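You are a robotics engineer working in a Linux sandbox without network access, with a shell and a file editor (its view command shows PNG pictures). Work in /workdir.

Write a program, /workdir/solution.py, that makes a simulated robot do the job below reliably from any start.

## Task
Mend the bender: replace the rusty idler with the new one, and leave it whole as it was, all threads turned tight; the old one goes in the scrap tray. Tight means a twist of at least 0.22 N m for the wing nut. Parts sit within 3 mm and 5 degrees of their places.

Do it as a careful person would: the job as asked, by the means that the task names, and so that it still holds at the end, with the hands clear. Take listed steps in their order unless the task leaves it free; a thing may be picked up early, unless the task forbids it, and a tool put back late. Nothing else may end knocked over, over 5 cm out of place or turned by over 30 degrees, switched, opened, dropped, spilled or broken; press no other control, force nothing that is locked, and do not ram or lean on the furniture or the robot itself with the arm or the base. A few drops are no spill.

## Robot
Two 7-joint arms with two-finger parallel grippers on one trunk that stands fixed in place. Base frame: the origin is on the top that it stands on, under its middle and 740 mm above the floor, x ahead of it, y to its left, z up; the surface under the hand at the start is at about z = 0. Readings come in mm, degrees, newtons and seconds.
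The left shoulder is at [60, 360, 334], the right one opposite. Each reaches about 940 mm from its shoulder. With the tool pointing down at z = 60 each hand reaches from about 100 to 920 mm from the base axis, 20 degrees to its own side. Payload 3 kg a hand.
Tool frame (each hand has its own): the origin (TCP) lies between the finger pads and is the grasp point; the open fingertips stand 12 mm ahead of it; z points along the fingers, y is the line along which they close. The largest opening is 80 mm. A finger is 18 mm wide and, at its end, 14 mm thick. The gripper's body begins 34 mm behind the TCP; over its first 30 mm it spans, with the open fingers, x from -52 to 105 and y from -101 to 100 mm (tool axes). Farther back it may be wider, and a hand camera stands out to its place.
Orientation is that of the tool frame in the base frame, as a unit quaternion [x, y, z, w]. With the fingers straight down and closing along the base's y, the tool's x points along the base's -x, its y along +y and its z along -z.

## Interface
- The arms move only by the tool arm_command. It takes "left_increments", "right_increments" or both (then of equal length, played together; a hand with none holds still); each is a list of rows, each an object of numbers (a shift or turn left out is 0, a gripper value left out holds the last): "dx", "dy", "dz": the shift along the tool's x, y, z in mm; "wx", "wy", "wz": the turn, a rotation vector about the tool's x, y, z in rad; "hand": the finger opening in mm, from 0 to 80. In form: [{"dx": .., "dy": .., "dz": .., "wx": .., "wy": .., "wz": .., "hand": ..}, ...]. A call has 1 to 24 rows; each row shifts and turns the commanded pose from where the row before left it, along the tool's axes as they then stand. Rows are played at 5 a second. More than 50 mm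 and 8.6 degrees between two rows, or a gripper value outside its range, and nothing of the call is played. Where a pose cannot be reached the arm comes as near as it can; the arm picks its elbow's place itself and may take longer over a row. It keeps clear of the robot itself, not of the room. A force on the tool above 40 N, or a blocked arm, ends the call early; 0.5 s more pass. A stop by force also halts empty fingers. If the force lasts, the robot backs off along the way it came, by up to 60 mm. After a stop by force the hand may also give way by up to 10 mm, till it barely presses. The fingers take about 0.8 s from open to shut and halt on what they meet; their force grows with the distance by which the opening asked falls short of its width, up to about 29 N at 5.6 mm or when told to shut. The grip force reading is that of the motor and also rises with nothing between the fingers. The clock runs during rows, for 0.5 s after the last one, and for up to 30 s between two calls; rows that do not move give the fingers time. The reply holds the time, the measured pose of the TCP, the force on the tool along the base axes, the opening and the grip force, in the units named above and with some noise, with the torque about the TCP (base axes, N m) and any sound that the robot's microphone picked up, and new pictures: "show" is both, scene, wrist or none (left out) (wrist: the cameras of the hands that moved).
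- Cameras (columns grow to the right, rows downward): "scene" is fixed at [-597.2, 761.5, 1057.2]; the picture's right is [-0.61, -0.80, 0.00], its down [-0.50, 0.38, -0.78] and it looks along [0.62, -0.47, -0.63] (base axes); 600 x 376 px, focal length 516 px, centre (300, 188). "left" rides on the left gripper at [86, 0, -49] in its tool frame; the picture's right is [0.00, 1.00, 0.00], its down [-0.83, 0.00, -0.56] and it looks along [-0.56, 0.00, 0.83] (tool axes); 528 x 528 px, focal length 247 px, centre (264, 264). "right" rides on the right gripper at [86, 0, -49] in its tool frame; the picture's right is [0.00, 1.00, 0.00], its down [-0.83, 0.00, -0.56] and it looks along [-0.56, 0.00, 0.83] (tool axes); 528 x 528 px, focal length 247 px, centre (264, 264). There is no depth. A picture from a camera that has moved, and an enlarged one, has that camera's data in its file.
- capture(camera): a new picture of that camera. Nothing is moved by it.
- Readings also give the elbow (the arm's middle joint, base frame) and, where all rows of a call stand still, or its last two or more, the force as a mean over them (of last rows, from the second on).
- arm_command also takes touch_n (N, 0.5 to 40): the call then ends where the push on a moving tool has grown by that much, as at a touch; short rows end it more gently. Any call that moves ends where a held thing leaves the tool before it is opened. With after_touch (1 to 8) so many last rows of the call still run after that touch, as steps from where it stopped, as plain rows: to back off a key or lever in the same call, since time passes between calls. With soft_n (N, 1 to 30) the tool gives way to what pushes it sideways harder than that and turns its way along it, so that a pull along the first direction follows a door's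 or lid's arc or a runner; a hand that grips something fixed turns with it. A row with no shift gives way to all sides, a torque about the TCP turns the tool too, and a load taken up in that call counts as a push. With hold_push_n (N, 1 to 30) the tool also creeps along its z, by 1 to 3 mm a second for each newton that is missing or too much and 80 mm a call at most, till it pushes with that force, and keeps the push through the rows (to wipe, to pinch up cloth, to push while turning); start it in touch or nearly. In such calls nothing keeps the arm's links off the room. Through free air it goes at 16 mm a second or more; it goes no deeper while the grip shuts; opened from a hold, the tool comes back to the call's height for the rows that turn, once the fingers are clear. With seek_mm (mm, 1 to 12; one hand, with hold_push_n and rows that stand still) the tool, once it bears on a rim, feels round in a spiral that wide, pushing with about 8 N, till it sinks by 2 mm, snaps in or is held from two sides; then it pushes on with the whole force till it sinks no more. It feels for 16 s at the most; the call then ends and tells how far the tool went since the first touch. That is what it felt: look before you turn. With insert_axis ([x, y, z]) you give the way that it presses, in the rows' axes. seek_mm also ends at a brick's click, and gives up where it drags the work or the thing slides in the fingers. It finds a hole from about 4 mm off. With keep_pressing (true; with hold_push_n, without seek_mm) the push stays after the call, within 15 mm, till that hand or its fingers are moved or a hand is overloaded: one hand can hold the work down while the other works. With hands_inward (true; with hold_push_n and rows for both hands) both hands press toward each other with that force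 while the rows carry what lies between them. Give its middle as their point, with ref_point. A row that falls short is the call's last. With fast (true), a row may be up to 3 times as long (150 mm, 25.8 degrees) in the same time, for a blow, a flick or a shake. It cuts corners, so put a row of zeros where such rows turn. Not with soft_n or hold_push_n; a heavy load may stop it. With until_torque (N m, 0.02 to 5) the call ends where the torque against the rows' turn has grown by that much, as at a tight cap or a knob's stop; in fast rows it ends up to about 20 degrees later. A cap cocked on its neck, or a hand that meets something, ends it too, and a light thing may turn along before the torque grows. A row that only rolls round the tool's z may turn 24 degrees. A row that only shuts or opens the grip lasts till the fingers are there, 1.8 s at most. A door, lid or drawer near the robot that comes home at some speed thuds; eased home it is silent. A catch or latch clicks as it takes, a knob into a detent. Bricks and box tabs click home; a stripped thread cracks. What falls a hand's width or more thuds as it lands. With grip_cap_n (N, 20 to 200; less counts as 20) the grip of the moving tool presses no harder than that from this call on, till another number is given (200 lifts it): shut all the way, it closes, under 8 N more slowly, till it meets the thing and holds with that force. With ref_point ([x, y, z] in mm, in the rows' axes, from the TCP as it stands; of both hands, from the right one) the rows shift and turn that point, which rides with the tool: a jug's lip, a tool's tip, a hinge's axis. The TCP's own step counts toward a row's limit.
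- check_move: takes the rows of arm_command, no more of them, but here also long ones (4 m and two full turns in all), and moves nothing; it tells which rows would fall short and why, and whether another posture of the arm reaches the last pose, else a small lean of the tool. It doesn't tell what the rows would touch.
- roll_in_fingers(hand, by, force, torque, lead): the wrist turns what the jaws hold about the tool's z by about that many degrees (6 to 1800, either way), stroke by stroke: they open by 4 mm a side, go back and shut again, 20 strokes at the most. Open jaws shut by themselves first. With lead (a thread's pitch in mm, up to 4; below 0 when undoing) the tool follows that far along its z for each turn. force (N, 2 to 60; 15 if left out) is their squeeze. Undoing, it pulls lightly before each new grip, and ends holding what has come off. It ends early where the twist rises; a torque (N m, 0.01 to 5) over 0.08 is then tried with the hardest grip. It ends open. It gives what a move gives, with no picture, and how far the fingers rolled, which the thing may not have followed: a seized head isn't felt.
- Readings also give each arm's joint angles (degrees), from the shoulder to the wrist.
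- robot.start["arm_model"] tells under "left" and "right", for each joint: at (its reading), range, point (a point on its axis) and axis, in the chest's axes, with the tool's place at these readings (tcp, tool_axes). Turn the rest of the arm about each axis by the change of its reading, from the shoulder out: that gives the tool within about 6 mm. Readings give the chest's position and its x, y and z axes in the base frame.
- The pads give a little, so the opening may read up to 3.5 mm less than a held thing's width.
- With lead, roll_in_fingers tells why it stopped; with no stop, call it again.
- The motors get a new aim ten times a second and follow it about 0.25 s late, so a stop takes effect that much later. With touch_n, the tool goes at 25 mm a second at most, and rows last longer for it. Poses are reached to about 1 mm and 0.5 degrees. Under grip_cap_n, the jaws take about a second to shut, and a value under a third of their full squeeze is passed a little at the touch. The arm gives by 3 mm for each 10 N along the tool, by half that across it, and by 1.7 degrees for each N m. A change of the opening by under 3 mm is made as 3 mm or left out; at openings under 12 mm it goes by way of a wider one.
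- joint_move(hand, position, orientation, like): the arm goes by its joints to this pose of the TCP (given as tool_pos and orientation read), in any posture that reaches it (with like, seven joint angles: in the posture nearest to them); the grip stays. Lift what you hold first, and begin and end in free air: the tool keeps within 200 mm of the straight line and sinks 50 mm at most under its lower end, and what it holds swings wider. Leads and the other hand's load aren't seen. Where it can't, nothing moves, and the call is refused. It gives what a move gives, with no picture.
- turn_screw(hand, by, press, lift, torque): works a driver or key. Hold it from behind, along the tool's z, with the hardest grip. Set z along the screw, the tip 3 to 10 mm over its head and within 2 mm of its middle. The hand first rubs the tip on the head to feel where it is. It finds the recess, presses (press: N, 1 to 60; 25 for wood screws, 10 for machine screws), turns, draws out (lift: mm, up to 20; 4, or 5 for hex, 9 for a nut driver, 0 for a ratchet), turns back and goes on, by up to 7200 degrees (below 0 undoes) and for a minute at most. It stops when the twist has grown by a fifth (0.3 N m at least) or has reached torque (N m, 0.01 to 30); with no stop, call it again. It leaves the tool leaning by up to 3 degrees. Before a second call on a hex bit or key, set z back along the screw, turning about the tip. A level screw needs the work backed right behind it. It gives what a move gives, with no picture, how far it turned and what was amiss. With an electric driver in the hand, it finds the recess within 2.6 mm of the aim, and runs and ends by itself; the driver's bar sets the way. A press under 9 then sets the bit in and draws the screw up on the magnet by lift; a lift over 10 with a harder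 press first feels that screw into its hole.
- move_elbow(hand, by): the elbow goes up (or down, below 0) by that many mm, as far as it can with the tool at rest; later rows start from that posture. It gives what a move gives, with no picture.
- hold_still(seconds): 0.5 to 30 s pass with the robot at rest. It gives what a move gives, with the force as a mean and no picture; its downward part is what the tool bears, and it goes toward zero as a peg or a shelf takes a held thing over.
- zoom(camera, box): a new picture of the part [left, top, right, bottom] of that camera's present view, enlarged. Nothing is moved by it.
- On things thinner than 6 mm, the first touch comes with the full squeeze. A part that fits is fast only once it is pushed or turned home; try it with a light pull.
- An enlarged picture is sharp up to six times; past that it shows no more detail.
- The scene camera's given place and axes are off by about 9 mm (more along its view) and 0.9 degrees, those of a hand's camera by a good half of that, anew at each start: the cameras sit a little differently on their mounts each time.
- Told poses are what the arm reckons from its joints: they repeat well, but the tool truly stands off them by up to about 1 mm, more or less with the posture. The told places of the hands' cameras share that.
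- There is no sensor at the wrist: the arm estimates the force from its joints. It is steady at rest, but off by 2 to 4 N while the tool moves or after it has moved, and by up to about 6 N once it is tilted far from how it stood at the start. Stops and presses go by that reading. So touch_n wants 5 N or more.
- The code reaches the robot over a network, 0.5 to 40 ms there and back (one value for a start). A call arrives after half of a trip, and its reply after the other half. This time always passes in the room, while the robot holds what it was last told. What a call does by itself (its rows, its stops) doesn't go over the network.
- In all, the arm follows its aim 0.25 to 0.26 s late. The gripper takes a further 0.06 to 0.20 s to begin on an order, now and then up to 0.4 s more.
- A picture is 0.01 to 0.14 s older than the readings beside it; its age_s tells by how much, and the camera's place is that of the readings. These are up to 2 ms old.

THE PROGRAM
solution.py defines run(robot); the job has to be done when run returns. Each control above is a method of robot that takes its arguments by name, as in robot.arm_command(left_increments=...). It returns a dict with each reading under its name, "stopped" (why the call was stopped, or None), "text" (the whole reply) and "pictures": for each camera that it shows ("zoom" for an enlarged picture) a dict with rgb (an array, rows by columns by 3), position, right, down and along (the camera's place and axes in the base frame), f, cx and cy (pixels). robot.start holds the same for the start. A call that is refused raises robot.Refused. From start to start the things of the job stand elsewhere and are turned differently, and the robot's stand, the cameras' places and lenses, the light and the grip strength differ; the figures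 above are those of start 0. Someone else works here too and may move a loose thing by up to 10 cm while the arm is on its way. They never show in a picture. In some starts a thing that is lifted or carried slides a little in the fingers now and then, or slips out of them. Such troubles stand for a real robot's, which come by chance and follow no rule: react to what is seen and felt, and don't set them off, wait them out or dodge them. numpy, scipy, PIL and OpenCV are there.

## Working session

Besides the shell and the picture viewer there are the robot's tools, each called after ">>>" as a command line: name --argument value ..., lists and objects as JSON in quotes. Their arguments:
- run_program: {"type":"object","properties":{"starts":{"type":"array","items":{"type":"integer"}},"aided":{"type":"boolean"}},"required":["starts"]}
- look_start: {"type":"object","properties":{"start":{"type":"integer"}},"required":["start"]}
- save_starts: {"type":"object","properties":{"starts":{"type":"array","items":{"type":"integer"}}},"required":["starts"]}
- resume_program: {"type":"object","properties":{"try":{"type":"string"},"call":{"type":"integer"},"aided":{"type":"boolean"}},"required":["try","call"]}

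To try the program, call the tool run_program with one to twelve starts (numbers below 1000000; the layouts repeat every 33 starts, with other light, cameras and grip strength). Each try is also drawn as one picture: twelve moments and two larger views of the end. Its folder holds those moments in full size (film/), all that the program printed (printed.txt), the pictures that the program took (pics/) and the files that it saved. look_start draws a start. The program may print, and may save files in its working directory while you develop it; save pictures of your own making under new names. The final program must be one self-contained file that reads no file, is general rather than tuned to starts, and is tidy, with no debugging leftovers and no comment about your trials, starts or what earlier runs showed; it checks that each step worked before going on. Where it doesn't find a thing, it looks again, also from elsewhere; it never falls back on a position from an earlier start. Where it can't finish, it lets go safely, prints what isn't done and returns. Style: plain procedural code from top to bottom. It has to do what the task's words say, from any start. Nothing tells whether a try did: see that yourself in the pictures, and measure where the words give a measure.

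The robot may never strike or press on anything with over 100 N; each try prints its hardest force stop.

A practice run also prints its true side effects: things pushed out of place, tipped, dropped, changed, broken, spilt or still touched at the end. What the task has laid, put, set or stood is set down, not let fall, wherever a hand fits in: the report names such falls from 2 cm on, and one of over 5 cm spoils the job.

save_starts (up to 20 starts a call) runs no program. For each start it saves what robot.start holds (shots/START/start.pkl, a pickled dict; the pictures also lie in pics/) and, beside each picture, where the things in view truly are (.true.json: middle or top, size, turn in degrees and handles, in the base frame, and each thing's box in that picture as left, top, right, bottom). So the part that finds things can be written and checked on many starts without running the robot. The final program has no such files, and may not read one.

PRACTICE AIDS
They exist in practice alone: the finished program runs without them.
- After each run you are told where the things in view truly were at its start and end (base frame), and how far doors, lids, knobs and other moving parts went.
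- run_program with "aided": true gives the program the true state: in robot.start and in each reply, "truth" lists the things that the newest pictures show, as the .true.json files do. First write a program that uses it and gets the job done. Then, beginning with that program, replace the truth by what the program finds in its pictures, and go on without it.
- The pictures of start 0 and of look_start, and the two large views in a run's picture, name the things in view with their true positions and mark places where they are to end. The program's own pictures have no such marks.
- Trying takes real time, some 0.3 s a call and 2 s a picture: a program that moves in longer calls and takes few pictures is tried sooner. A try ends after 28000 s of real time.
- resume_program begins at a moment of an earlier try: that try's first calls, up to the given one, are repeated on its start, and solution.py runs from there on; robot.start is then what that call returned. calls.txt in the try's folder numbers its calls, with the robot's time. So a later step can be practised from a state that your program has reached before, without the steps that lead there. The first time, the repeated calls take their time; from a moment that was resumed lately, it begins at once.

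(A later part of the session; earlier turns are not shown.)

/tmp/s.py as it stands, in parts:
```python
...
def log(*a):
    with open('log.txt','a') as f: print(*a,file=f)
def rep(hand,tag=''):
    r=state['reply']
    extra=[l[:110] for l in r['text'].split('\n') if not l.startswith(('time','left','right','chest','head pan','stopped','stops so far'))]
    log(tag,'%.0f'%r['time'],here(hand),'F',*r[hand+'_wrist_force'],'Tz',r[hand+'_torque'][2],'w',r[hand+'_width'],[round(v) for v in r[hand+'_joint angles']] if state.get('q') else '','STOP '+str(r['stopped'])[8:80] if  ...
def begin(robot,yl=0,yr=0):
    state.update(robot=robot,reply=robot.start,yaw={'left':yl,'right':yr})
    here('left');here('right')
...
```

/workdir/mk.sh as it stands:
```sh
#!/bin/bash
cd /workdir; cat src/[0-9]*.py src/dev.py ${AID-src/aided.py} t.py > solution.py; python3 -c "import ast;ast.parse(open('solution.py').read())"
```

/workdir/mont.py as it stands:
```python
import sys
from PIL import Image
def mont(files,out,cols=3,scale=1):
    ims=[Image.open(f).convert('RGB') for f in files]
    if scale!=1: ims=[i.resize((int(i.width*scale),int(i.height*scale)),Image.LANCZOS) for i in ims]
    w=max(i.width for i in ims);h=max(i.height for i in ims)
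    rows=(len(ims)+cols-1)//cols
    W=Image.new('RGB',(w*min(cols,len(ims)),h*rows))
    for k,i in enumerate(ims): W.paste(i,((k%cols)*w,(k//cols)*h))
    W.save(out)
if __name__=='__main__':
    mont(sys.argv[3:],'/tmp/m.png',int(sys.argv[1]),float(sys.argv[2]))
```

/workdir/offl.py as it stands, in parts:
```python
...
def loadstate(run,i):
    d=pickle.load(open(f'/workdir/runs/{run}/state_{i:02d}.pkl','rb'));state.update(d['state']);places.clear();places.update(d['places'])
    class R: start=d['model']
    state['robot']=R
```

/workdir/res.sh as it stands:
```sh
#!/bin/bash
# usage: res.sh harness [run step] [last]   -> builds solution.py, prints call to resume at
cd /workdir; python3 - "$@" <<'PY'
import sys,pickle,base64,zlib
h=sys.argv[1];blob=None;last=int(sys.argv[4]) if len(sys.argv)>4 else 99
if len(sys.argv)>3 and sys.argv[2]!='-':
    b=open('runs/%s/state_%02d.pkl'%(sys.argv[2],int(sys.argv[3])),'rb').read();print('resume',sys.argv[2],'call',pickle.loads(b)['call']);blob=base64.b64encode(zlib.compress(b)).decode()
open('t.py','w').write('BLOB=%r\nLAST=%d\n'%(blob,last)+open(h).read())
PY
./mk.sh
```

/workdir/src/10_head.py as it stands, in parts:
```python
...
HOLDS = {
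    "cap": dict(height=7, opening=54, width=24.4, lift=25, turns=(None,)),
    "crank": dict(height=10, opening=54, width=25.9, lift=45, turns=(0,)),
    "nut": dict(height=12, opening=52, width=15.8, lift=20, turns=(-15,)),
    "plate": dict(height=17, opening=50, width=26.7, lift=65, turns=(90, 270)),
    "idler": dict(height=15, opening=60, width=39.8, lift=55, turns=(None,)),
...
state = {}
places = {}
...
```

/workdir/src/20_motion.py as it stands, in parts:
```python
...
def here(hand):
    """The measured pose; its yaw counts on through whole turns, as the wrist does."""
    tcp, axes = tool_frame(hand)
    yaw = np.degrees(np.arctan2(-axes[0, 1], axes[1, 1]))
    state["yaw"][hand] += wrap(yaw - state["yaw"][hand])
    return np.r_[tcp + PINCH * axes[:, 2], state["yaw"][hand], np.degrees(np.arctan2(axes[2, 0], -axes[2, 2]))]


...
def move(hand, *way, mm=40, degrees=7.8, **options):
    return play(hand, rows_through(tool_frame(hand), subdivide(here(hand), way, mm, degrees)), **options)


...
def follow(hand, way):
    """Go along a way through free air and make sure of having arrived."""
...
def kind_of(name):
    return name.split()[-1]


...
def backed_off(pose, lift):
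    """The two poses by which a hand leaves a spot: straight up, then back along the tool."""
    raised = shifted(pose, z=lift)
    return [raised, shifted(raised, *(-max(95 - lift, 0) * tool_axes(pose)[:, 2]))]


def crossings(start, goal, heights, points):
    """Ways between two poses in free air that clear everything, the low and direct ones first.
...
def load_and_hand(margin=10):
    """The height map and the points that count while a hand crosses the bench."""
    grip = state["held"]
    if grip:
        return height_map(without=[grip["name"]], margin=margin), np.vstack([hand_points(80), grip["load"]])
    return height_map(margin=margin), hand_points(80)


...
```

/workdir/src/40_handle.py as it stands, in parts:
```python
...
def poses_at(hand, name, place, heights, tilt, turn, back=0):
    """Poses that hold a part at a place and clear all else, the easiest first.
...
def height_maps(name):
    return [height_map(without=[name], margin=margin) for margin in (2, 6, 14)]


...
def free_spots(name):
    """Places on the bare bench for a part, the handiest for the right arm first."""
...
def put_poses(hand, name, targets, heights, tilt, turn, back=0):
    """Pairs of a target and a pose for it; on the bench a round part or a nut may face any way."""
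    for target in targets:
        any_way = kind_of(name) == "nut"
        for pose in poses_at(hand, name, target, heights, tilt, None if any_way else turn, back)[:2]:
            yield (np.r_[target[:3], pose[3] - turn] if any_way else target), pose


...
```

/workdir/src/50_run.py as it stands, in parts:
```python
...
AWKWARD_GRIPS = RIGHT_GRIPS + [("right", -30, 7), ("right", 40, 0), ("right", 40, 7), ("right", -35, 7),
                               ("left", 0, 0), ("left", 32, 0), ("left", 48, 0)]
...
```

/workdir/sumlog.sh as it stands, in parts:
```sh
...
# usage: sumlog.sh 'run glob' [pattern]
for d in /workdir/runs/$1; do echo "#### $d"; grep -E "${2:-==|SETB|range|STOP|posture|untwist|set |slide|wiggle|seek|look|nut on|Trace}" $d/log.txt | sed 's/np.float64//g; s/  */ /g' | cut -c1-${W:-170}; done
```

View /workdir/runs/035_start1/film.png

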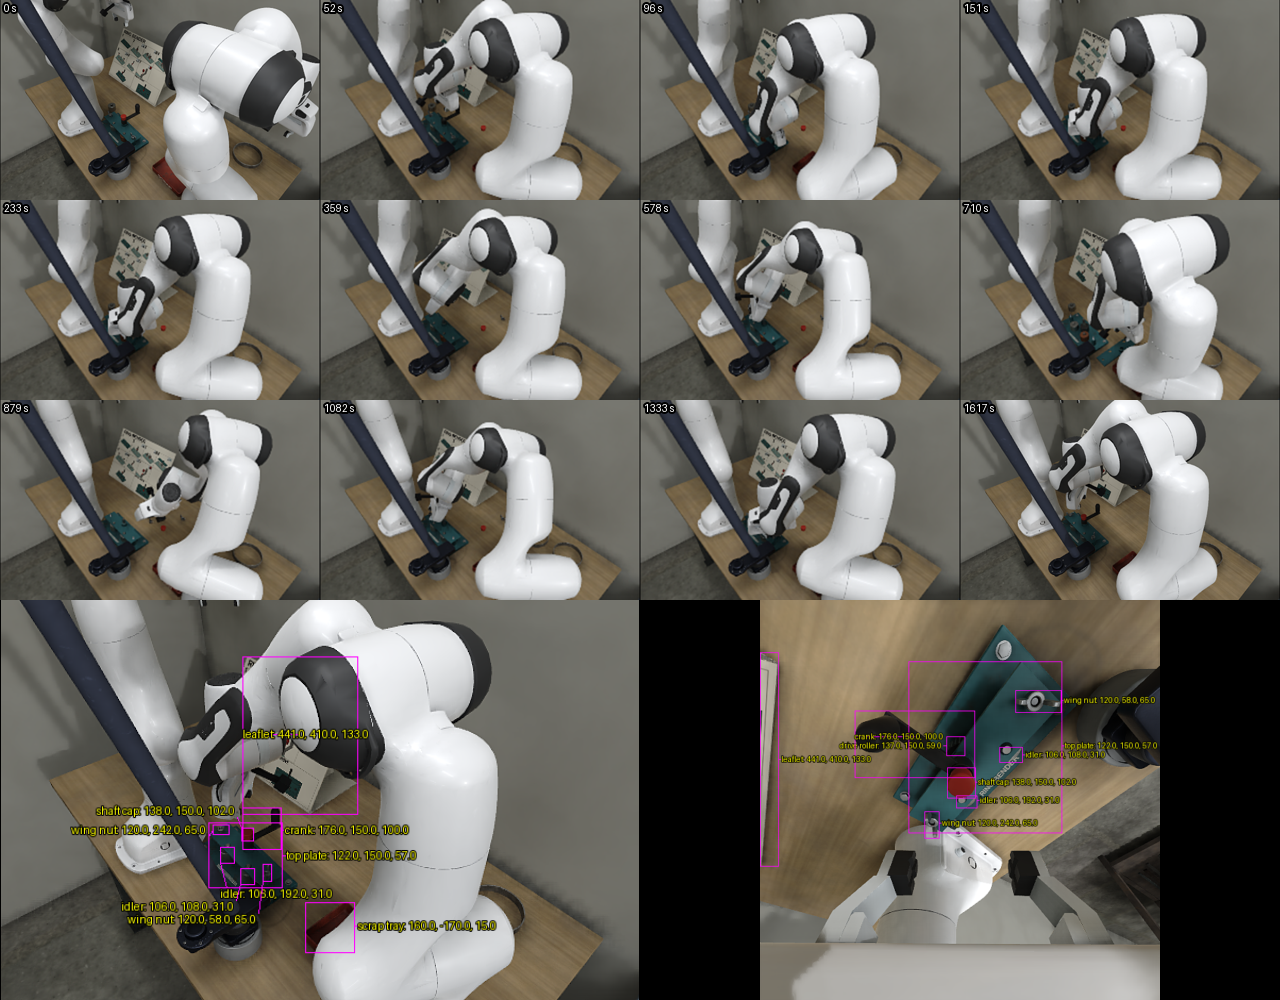

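```bash
cd /workdir && for s in 0 2 30 15 16; do echo "#### $s"; awk '/== done (5|7) /{n=NR} {l[NR]=$0} END{for(i=n;i<=NR;i++)print l[i]}' runs/035_start$s/log.txt | sed 's/np.float64//g; s/  */ /g' | awk '/SETBACK/{c++} c<1||/SETBACK/' | cut -c1-210 | head -${N:-16}; done; cat offl.py
```

```text
#### 0
== done 7 fit plate cpu 0.2 t 826.7
SETBACK no grip reaches the far nut
SETBACK no grip reaches the far nut
SETBACK no grip reaches the far nut
SETBACK no grip reaches the far nut
#### 2
== done 5 scrap rusty idler cpu 0.4 t 543.1
posture 547 [399.5 776.6 401.7 42.1 0.1] F 0.6 -1.0 0.6 Tz -0.09 w 79.9 [18, -11, -65, 112, -10, 73, -1] 
SETBACK no grip reaches the new idler
SETBACK no grip reaches the new idler
SETBACK no grip reaches the new idler
SETBACK no grip reaches the new idler
#### 30
== done 5 scrap rusty idler cpu 0.4 t 534.1
posture 537 [449.3 706.1 427.6 49. 0. ] F -1.3 -1.0 0.3 Tz 0.01 w 80.0 [79, 14, -126, 112, 11, 76, -1] 
grip {'name': 'new idler', 'hand': 'right', 'tilt': -30, 'back': 0, 'turn': None, 'pose': array([ 71. , 230. , 15. , 103.9, -30. ])}
look new idler [ 71. 230. 0. 171.] [ 71. 230. 0. 171.] tilt 0 [0. 0. 0. 0.]
SETBACK the right hand did not get through: out of reach
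SETBACK no grip reaches the new idler
SETBACK no grip reaches the new idler
SETBACK no grip reaches the new idler
#### 15
== done 5 scrap rusty idler cpu 0.5 t 744.6
posture 750 [391.9 737.7 452. 44.5 0.1] F -0.7 -0.2 -1.5 Tz -0.27 w 80.0 [-21, -12, -25, 112, -5, 79, 0] 
SETBACK no grip reaches the new idler
SETBACK no grip reaches the new idler
SETBACK no grip reaches the new idler
SETBACK no grip reaches the new idler
#### 16
== done 5 scrap rusty idler cpu 0.5 t 751.3
posture unsafe [ 66.9 23.7 -121. 111.2 20.2 82. -11.7] [-73.40524643347077, -12.0, 27.405246433470765, 112.0, 5.59574662050788, 78.73947062305142, 0.0] [428. 718.1 406.5]
 chk [ 345. 30. 15. -154.2 48. ] left hand would fall short: row 6, 7, 8, 9 (row 6: the arm would meet the other arm; short by 122.0 mm and 35.0 degrees; no clear posture reaches the 
 chk [ 345. 30. 15. -154.2 48. ] left hand would fall short: row 6, 7, 8, 9 (row 6: the arm would meet the robot's body; short by 73.0 mm and 22.0 degrees; no clear posture reaches th
 chk [ 345. 30. 15. -154.2 48. ] left hand would fall short: row 8, 9, 10, 11 (row 8: the arm would meet the robot's body; short by 97.0 mm and 13.0 degrees; no clear posture reaches 
 chk [ 345. 30. 15. -154.2 48. ] left hand would fall short: row 8, 9, 10, 11 (row 8: the arm would meet the robot's body; short by 66.0 mm and 9.0 degrees; no clear posture reaches t
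 chk [ 345. 30. 15. -154.2 48. ] left hand would fall short: row 9, 10, 11, 12 (row 9: the arm would meet the other arm; short by 144.0 mm and 44.0 degrees; no clear posture reaches t
 chk [ 345. 30. 15. -154.2 48. ] left hand would fall short: row 9, 10, 11, 12 (row 9: joint 1, 2 at its end (1 is at the shoulder); short by 122.0 mm and 44.0 degrees; no clear postu
 chk [ 345. 30. 15. -154.2 48. ] left hand would fall short: row 3, 4, 5, 6, 7, 8, 9, 10, 11, 12 (row 3: the arm would meet the other arm; short by 70.0 mm and 0.0 degrees; no clear p
 chk [ 345. 30. 15. -154.2 48. ] left hand would fall short: row 6, 7, 8, 9, 10, 11, 12 (row 6: the arm would meet the other arm; short by 0.0 mm and 29.0 degrees; no clear posture re
 chk [345. 30. 15. -74.2 48. ] left hand would fall short: row 7 (row 7: the arm would meet the other arm; short by 150.0 mm and 0.0 degrees; another posture of the arm reaches the 
 chk [345. 30. 15. -74.2 48. ] left hand would fall short: row 7 (row 7: the arm would meet the other arm; short by 152.0 mm and 0.0 degrees; another posture of the arm reaches the 
 chk [345. 30. 15. -74.2 48. ] left hand would fall short: row 7, 8, 9, 10 (row 7: the arm would meet the other arm; short by 174.0 mm and 44.0 degrees; another posture of the arm r
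 chk [345. 30. 15. -74.2 48. ] left hand would fall short: row 7, 8, 9, 10 (row 7: the arm would meet the other arm; short by 156.0 mm and 44.0 degrees; another posture of the arm r
 chk [345. 30. 15. -74.2 48. ] left hand would fall short: row 3, 4, 5, 6, 7, 8, 9, 10 (row 3: the arm would meet the other arm; short by 70.0 mm and 0.0 degrees; another posture of
 chk [345. 30. 15. -74.2 48. ] left hand would fall short: row 6, 7, 8, 9, 10 (row 6: the arm would meet the other arm; short by 0.0 mm and 30.0 degrees; another posture of the arm 
import numpy as np,pickle,sys
exec(open('/workdir/solution.py').read())
def loadstate(run,i):
    d=pickle.load(open(f'/workdir/runs/{run}/state_{i:02d}.pkl','rb'));state.update(d['state']);places.clear();places.update(d['places'])
    class R: start=d['model']
    state['robot']=R
```

```bash
cd /workdir && cat lay.py | head -30; python3 lay.py 2>/dev/null | head -40; cat > /tmp/a.py <<'E'
exec(open('/workdir/offl.py').read())
for run,i,name in (('035_start2',6,'new idler'),('035_start15',6,'new idler'),('035_start30',6,'new idler'),('035_start0',8,'far nut')):
    loadstate(run,i);print('####',run,places[name],places['leaflet'])
    H=height_maps(name);spots=free_spots(name);print('spots',len(spots),spots[:3])
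    grips=AWKWARD_GRIPS if 'idler' in name else [('right',t,0) for t in (0,16,32)]
    for hand,tilt,back in grips:
        turn=HOLDS[kind_of(name)]['turns'][0]
        S=poses_at(hand,name,places[name],H,tilt,turn,back)
        G=list(islice(put_poses(hand,name,spots,H,tilt,turn,back),4))
        ways=[len(list(crossings(here(hand),backed_off(p,55)[1],*load_and_hand()))) for p in S[:4]]
        print(hand,tilt,back,[round(p[3]) for p in S],ways,len(G))
E
python3 /tmp/a.py
```

```text
import json,glob,numpy as np,cv2
st={}
for s in range(33):
    T={}
    for f in glob.glob(f'shots/{s}/pics/*.true.json'):
        for t in json.load(open(f))['things']:
            if 'centre' in t: T[(t['name'],tuple(t['centre']))]=t
    st[s]=list(T.values())
stand={**{k:(120,150) for k in (0,1,3,5,7,8,9,10,12,13,14,15,16,18,19,22,25,27,28,32)},**{k:(170,100) for k in (2,4,6,11,21,26,30)},**{k:(170,0) for k in (17,20,23,24,29,31)}}
ims=[]
for C in ((120,150),(170,100),(170,0)):
    im=np.full((800,520,3),255,np.uint8);k=0.6
    P=lambda x,y:(int(60+x*k+30),int(430-y*k))
    for g in range(-600,701,100): cv2.line(im,P(-150,g),P(700,g),(230,230,230));cv2.putText(im,str(g),P(-150,g),0,0.35,(0,0,0))
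    for g in range(-100,701,100): cv2.line(im,P(g,-600),P(g,700),(230,230,230));cv2.putText(im,str(g),P(g,-590),0,0.35,(0,0,0))
    for y in (360,-360): cv2.circle(im,P(60,y),int(90*k),(0,0,0))
    cv2.circle(im,P(60,-360),int(300*k),(0,160,0));cv2.circle(im,P(0,0),30,(0,0,0))
    cv2.rectangle(im,P(C[0]-52,C[1]-120),P(C[0]+52,C[1]+120),(120,120,0),2)
    for s in range(33):
        if stand[s]!=C: continue
        for t in st[s]:
            c=t['centre'];a=np.radians(t['yaw']);u=np.array([np.cos(a),np.sin(a)]);v=np.array([-u[1],u[0]])
            if t['name'] in('leaflet','scrap tray'):
                q=[np.array(c[:2])+i*u*t['size'][0]/2+j*v*t['size'][1]/2 for i,j in((1,1),(1,-1),(-1,-1),(-1,1))]
                cv2.polylines(im,[np.array([P(*p) for p in q])],True,(0,0,255) if 'tray' in t['name'] else (0,150,220))
            if t['name']=='rolled hoop': cv2.circle(im,P(*c[:2]),int(61*k),(80,80,80))
            if t['name']=='idler' and c[2]<20: cv2.circle(im,P(*c[:2]),12,(255,0,0));cv2.putText(im,str(s),P(c[0]-12,c[1]-6),0,0.35,(255,0,0))
    ims.append(im)
cv2.imwrite('/tmp/m.png',np.hstack(ims))
print('no idler:',[s for s in range(33) if not any(t['name']=='idler' and t['centre'][2]<20 for t in st[s])])
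no idler: [9, 16]
no leaflet: []
{'leaflet', 'crank', 'idler', 'scrap tray', 'wing nut', 'rolled hoop', 'top plate', 'shaft cap', 'rusty idler'}
#### 035_start2 [218. 300.   0. -11.] [389. 169.   0.   0.]
spots 28 [array([240., 270.,   0.,   0.]), array([225., 270.,   0.,   0.]), array([210., 270.,   0.,   0.])]
right 0 0 [] [] 1
right 20 0 [] [] 0
right -20 0 [] [] 4
right 32 0 [] [] 0
right -30 0 [] [] 4
right -30 7 [] [] 3
right 40 0 [] [] 0
right 40 7 [] [] 0
right -35 7 [] [] 0
left 0 0 [] [] 0
left 32 0 [] [] 0
left 48 0 [] [] 0
#### 035_start15 [166. 401.   0. -87.] [408. 394.   0.   9.]
spots 138 [array([345.,  30.,   0.,   0.]), array([360.,   0.,   0.,   0.]), array([360., -30.,   0.,   0.])]
right 0 0 [] [] 4
right 20 0 [] [] 4
right -20 0 [] [] 4
right 32 0 [] [] 4
right -30 0 [] [] 4
right -30 7 [] [] 4
right 40 0 [] [] 4
right 40 7 [] [] 4
right -35 7 [] [] 4
left 0 0 [] [] 4
left 32 0 [] [] 4
left 48 0 [] [] 4
#### 035_start30 [ 71. 230.   0. 171.] [448. 388.   0.  17.]
spots 138 [array([300., 180.,   0.,   0.]), array([ 390., -285.,    0.,    0.]), array([285., 240.,   0.,   0.])]
right 0 0 [] [] 4
right 20 0 [] [] 4
right -20 0 [] [] 4
right 32 0 [] [] 4
right -30 0 [104] [4] 4
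right -30 7 [] [] 4
right 40 0 [] [] 4
right 40 7 [] [] 4
right -35 7 [] [] 4
left 0 0 [] [] 4
left 32 0 [] [] 4
left 48 0 [] [] 4
#### 035_start0 [419.5 -14.8   0.  226.7] [429. 367.   0.   6.]
spots 252 [array([255., -15.,   0.,   0.]), array([240., -45.,   0.,   0.]), array([255., -30.,   0.,   0.])]
right 0 0 [] [] 4
right 16 0 [] [] 4
right 32 0 [] [] 4
```

View /tmp/m.png

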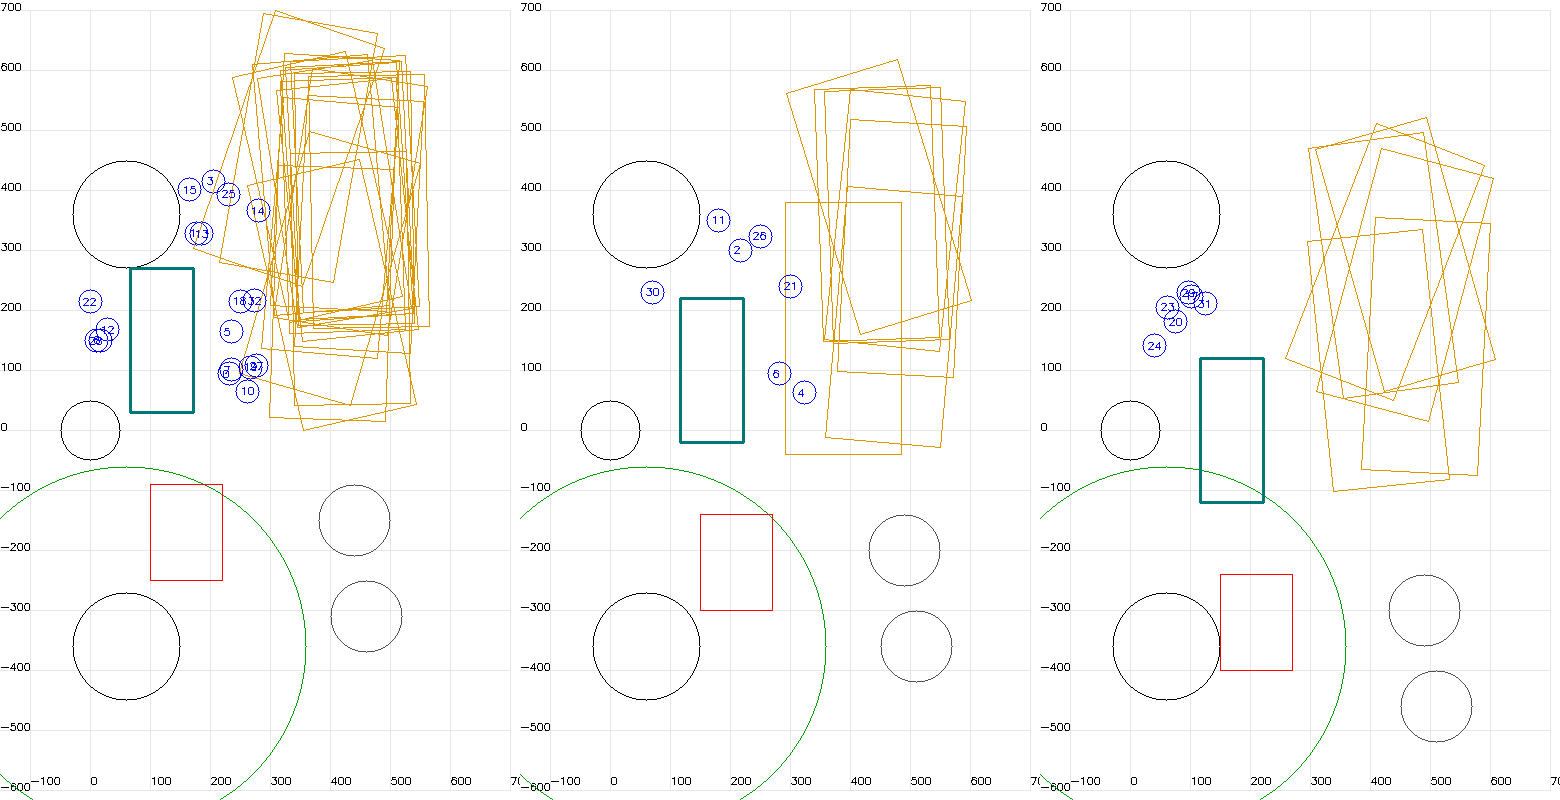

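```bash
cd /workdir && python3 mont.py 3 0.9 runs/035_start2/film/*_1[01]*.png runs/035_start15/film/*_1[01]*.png 2>&1 | tail -1; ls runs/035_start2/film runs/035_start2/pics | head -40
```

```text
FileNotFoundError: [Errno 2] No such file or directory: 'runs/035_start15/film/*_1[01]*.png'
runs/035_start2/film:
00_0s.png
01_26s.png
02_50s.png
03_78s.png
04_111s.png
05_146s.png
06_196s.png
07_249s.png
08_308s.png
09_382s.png
10_471s.png
11_560s.png

runs/035_start2/pics:
000_left.json
000_left.png
000_right.json
000_right.png
000_scene.json
000_scene.png
008_right.json
008_right.png
010_right.json
010_right.png
013_right.json
013_right.png
015_right.json
015_right.png
018_right.json
018_right.png
```

```bash
cd /workdir && cat > t_x.py <<'E'
def run(robot):
    begin(robot);state.update(held=None,swing={},parked=set(),q=1);state['failed poses']=[];state['bench end']=750
    for h in ('left','right'):
        p=here(h);follow(h,[np.r_[p[:2],400,p[3:]]])
    follow('right',[np.array([330,-100,300,0,0.])])
    # left camera looks level toward -y
    print(robot.start['arm_model']['right'])
    move('left',np.array([400,400,400,-90,0.]),np.array([330,260,400,-90,56.]))
    rep('left')
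    for yaw in (0,45,90,135,180):
        move('right',np.array([330,-100,300,yaw,0.]));rep('right')
        r=robot.capture(camera='left');log(r['pictures']['left']['along'])
        robot.zoom(camera='scene',box=[270,40,450,220])
E
./res.sh t_x.py -
```

```text
(no output)
```

>>> run_program --starts '[30]'

```text
start 30: the program ran to its end; ended at 17 s after 19 calls; force stops 0; side effects: none; picture: runs/036_start30/film.png
truly, at the start (base frame, mm): idler middle [156.0, 142.0, 31.0], turned -90.0 degrees; idler middle [71.0, 230.0, 15.0], turned 171.0 degrees; top plate middle [172.0, 100.0, 57.0], turned -90.0 degrees; crank middle [225.0, 100.0, 100.0], turned 0.0 degrees; wing nut middle [170.0, 192.0, 65.0], turned -90.0 degrees; wing nut middle [170.0, 8.0, 65.0], turned -90.0 degrees; shaft cap middle [187.0, 100.0, 102.0], turned -90.0 degrees; rusty idler middle [156.0, 58.0, 31.0], turned -90.0 degrees; scrap tray top [210.0, -220.0, 4.0], turned -90.0 degrees; leaflet middle [448.0, 388.0, 133.0], turned -73.0 degrees; rolled hoop middle [490.0, -200.0, 10.0], turned -90.0 degrees; rolled hoop middle [510.0, -360.0, 10.0], turned -90.0 degrees; scrap tray middle [210.0, -220.0, 15.0], turned -90.0 degrees
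truly, at the end (base frame, mm): idler middle [156.0, 142.0, 31.0], turned -90.0 degrees; idler middle [71.0, 230.0, 15.0], turned 171.0 degrees; drive roller middle [186.0, 100.0, 59.0], turned -90.0 degrees; top plate middle [172.0, 100.0, 57.0], turned -90.0 degrees; crank middle [225.0, 100.0, 100.0], turned 0.0 degrees; wing nut middle [170.0, 192.0, 65.0], turned -90.0 degrees; wing nut middle [170.0, 8.0, 65.0], turned -90.0 degrees; shaft cap middle [187.0, 100.0, 102.0], turned -90.0 degrees; rusty idler middle [156.0, 58.0, 31.0], turned -90.0 degrees; scrap tray top [210.0, -220.0, 4.0], turned -90.0 degrees; scrap tray middle [210.0, -220.0, 15.0], turned -90.0 degrees; rolled hoop middle [490.0, -200.0, 10.0], turned -90.0 degrees; leaflet middle [448.0, 388.0, 133.0], turned -73.0 degrees; rolled hoop middle [510.0, -360.0, 10.0], turned -90.0 degrees
{'at': [19.98, -1.15, 4.38, 126.97, 0.11, 54.17, 24.3], 'range': [[-164.0, 164.0], [-99.0, 99.0], [-164.0, 164.0], [6.0, 174.0], [-164.0, 164.0], [-33.0, 179.0], [-209.0, 119.0]], 'point': [[60.0, -360.0, 0.0], [60.0, -360.0, 0.0], [54.1, -362.2, 316.0], [129.2, -328.1, 317.6], [456.9, -180.0, 159.7], [456.9, -180.0, 159.7], [537.1, -143.8, 52.7]], 'axis': [[0.0, 0.0, 1.0], [-0.3417, 0.9398, 0.0], [-0.0188, -0.0068, 0.9998], [-0.4125, 0.911, -0.0015], [0.7389, 0.3336, -0.5854], [-0.4115, 0.9114, 0.0], [0.0, 0.0, -1.0]], 'slides': [False, False, False, False, False, False, False], 'tcp': [537.1, -143.8, -47.3], 'tool_axes': [[-1.0, 0.0, 0.0], [0.0, 1.0, 0.0], [0.0, 0.0, -1.0]]}
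```

```bash
cd /workdir && ls runs/036_start30/pics | grep png; cat runs/036_start30/log.txt | cut -c1-150; python3 mont.py 5 0.72 $(ls runs/036_start30/pics/0*_left.png | tail -5) $(ls runs/036_start30/pics/0*zoom*.png)
```

```text
000_left.png
000_right.png
000_scene.png
007_left.png
008_zoom.png
010_left.png
011_zoom.png
013_left.png
014_zoom.png
017_left.png
018_zoom.png
020_left.png
021_zoom.png
 9 [329.2 259.9 400.2 -90.   56. ] F -1.0 -0.3 -2.1 Tz -0.18 w 80.0 [15, -31, 29, 141, -29, 102, -51]  
 9 [ 330.8 -100.   299.9    0.     0. ] F -0.6 0.7 -0.6 Tz -0.12 w 80.0 [28, -30, 15, 151, 9, 58, 37]  
[ 0.   0.4 -0.9]
 11 [329.3 -99.7 299.8  45.2  -0. ] F -3.3 1.7 -1.3 Tz -0.02 w 80.0 [37, -29, 7, 152, 4, 58, -5]  
[ 0.   0.4 -0.9]
 13 [329.5 -99.7 299.7  90.1  -0. ] F -0.7 -0.6 -1.0 Tz -0.12 w 80.0 [45, -29, -1, 152, 0, 58, -46]  
[ 0.   0.4 -0.9]
 15 [ 329.9 -100.2  300.2  135.     0.4] F -1.9 0.5 -1.6 Tz -0.08 w 80.0 [54, -30, -9, 152, -6, 58, -86]  
[ 0.   0.4 -0.9]
 17 [ 329.9 -100.7  299.6  180.2   -0.1] F -2.1 3.1 -0.5 Tz -0.12 w 80.0 [62, -30, -17, 151, -10, 58, -128]  
[ 0.   0.4 -0.9]
```

View /tmp/m.png

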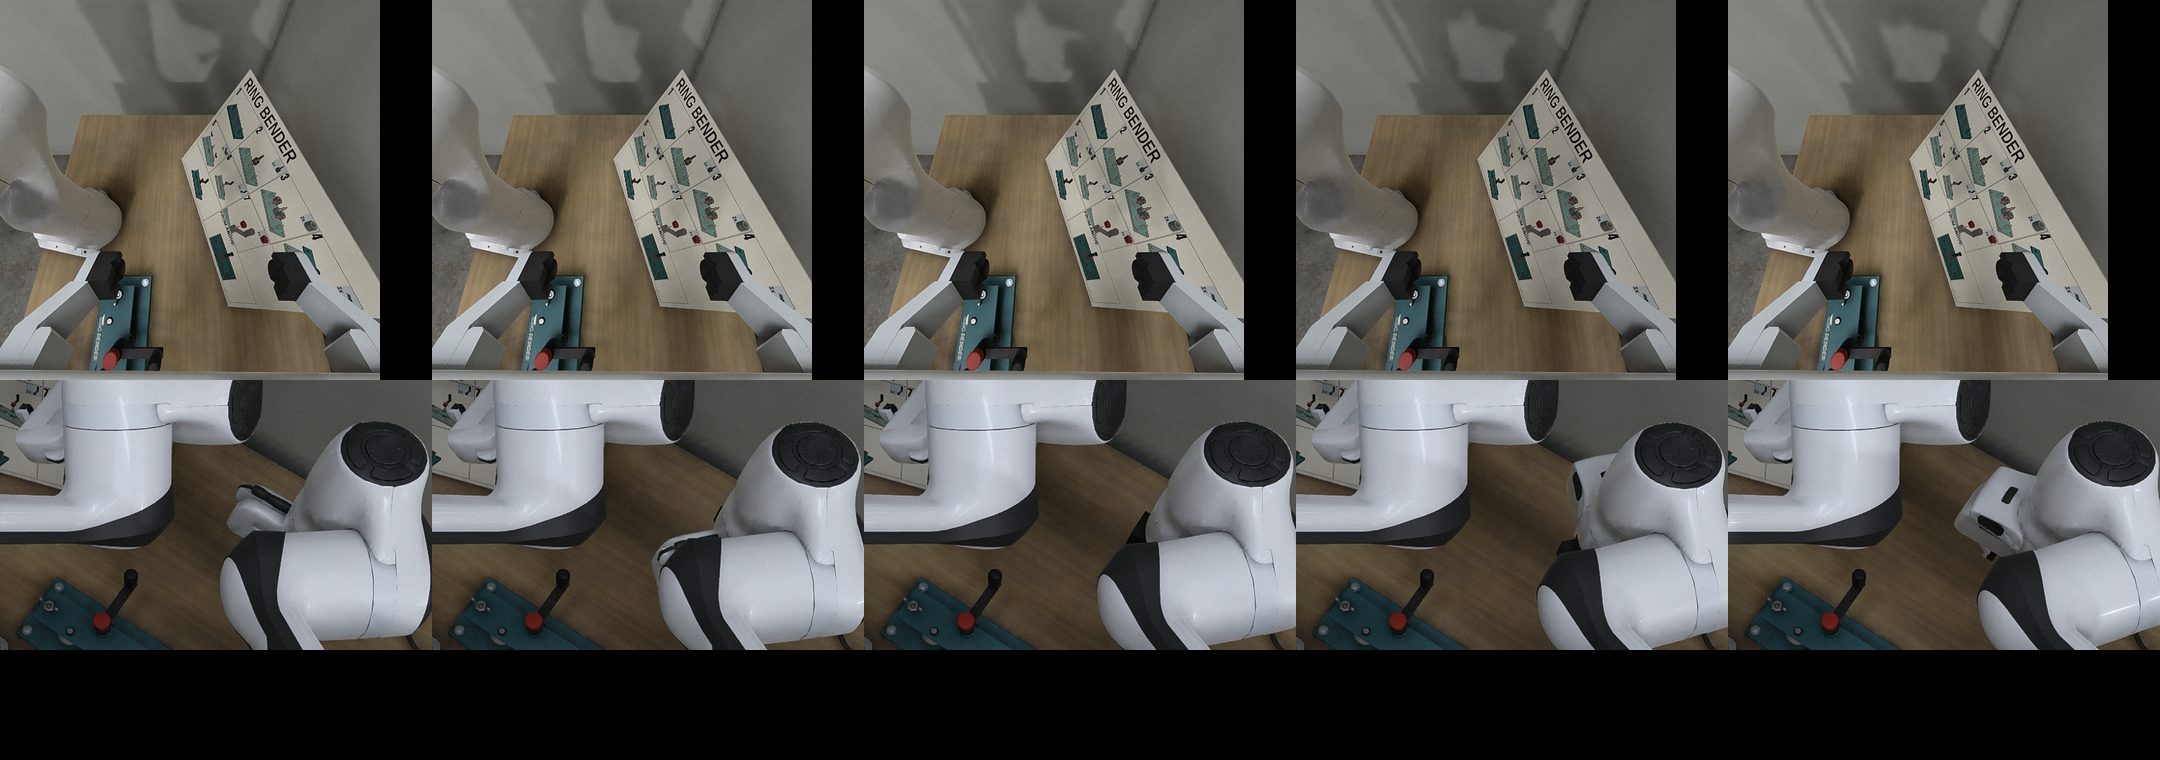

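```bash
cd /workdir && cat > t_x.py <<'E'
def run(robot):
    begin(robot);state.update(held=None,swing={},parked=set(),q=1);state['failed poses']=[];state['bench end']=750
    for h in ('left','right'):
        p=here(h);follow(h,[np.r_[p[:2],450,p[3:]]])
    follow('right',[np.array([330,-200,330,0,0.])])
    move('left',np.array([400,300,450,-90,0.]),np.array([330,130,450,-90,-56.]))
    rep('left')
    for yaw in (0,90,180):
        move('right',np.array([330,-200,330,yaw,0.]));rep('right')
        r=robot.capture(camera='left');log(r['pictures']['left']['along'],r['pictures']['left']['position'])
        robot.zoom(camera='left',box=[134,94,394,354])
E
./res.sh t_x.py -
```

```text
(no output)
```

>>> run_program --starts '[30]'

```text
start 30: the program ran to its end; ended at 16 s after 13 calls; force stops 0; side effects: none; picture: runs/037_start30/film.png
truly, at the start (base frame, mm): idler middle [156.0, 142.0, 31.0], turned -90.0 degrees; idler middle [71.0, 230.0, 15.0], turned 171.0 degrees; top plate middle [172.0, 100.0, 57.0], turned -90.0 degrees; crank middle [225.0, 100.0, 100.0], turned 0.0 degrees; wing nut middle [170.0, 192.0, 65.0], turned -90.0 degrees; wing nut middle [170.0, 8.0, 65.0], turned -90.0 degrees; shaft cap middle [187.0, 100.0, 102.0], turned -90.0 degrees; rusty idler middle [156.0, 58.0, 31.0], turned -90.0 degrees; scrap tray top [210.0, -220.0, 4.0], turned -90.0 degrees; leaflet middle [448.0, 388.0, 133.0], turned -73.0 degrees; rolled hoop middle [490.0, -200.0, 10.0], turned -90.0 degrees; rolled hoop middle [510.0, -360.0, 10.0], turned -90.0 degrees; scrap tray middle [210.0, -220.0, 15.0], turned -90.0 degrees
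truly, at the end (base frame, mm): idler middle [156.0, 142.0, 31.0], turned -90.0 degrees; idler middle [71.0, 230.0, 15.0], turned 171.0 degrees; drive roller middle [186.0, 100.0, 59.0], turned -90.0 degrees; top plate middle [172.0, 100.0, 57.0], turned -90.0 degrees; crank middle [225.0, 100.0, 100.0], turned 0.0 degrees; wing nut middle [170.0, 192.0, 65.0], turned -90.0 degrees; wing nut middle [170.0, 8.0, 65.0], turned -90.0 degrees; shaft cap middle [187.0, 100.0, 102.0], turned -90.0 degrees; rusty idler middle [156.0, 58.0, 31.0], turned -90.0 degrees; scrap tray top [210.0, -220.0, 4.0], turned -90.0 degrees; scrap tray middle [210.0, -220.0, 15.0], turned -90.0 degrees; rolled hoop middle [490.0, -200.0, 10.0], turned -90.0 degrees; rolled hoop middle [510.0, -360.0, 10.0], turned -90.0 degrees
```

```bash
cd /workdir && cat runs/037_start30/log.txt | cut -c1-150; python3 mont.py 3 1 $(ls runs/037_start30/pics/0*zoom*.png)
```

```text
 9 [329.8 129.9 449.5 -90.  -55.8] F 1.7 0.9 2.7 Tz -0.2 w 80.0 [39, -56, -15, 159, 45, 55, -83]  
 10 [ 329.9 -200.3  329.7    0.     0. ] F -1.7 1.8 -1.2 Tz -0.05 w 80.0 [23, -44, 7, 157, 5, 67, 26]  
[-0. -1.  0.] [329.6 224.7 410.5]
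 13 [ 330.  -200.3  329.6   90.2   -0.2] F -1.1 -0.9 -0.1 Tz -0.1 w 80.0 [44, -45, -12, 157, -9, 68, -52]  
[-0. -1.  0.] [329.6 224.7 410.5]
 16 [ 329.6 -200.3  330.1  180.1   -0.2] F -1.6 1.4 -0.8 Tz -0.11 w 80.0 [64, -50, -30, 156, -24, 72, -128]  
[-0. -1.  0.] [329.6 224.7 410.5]
```

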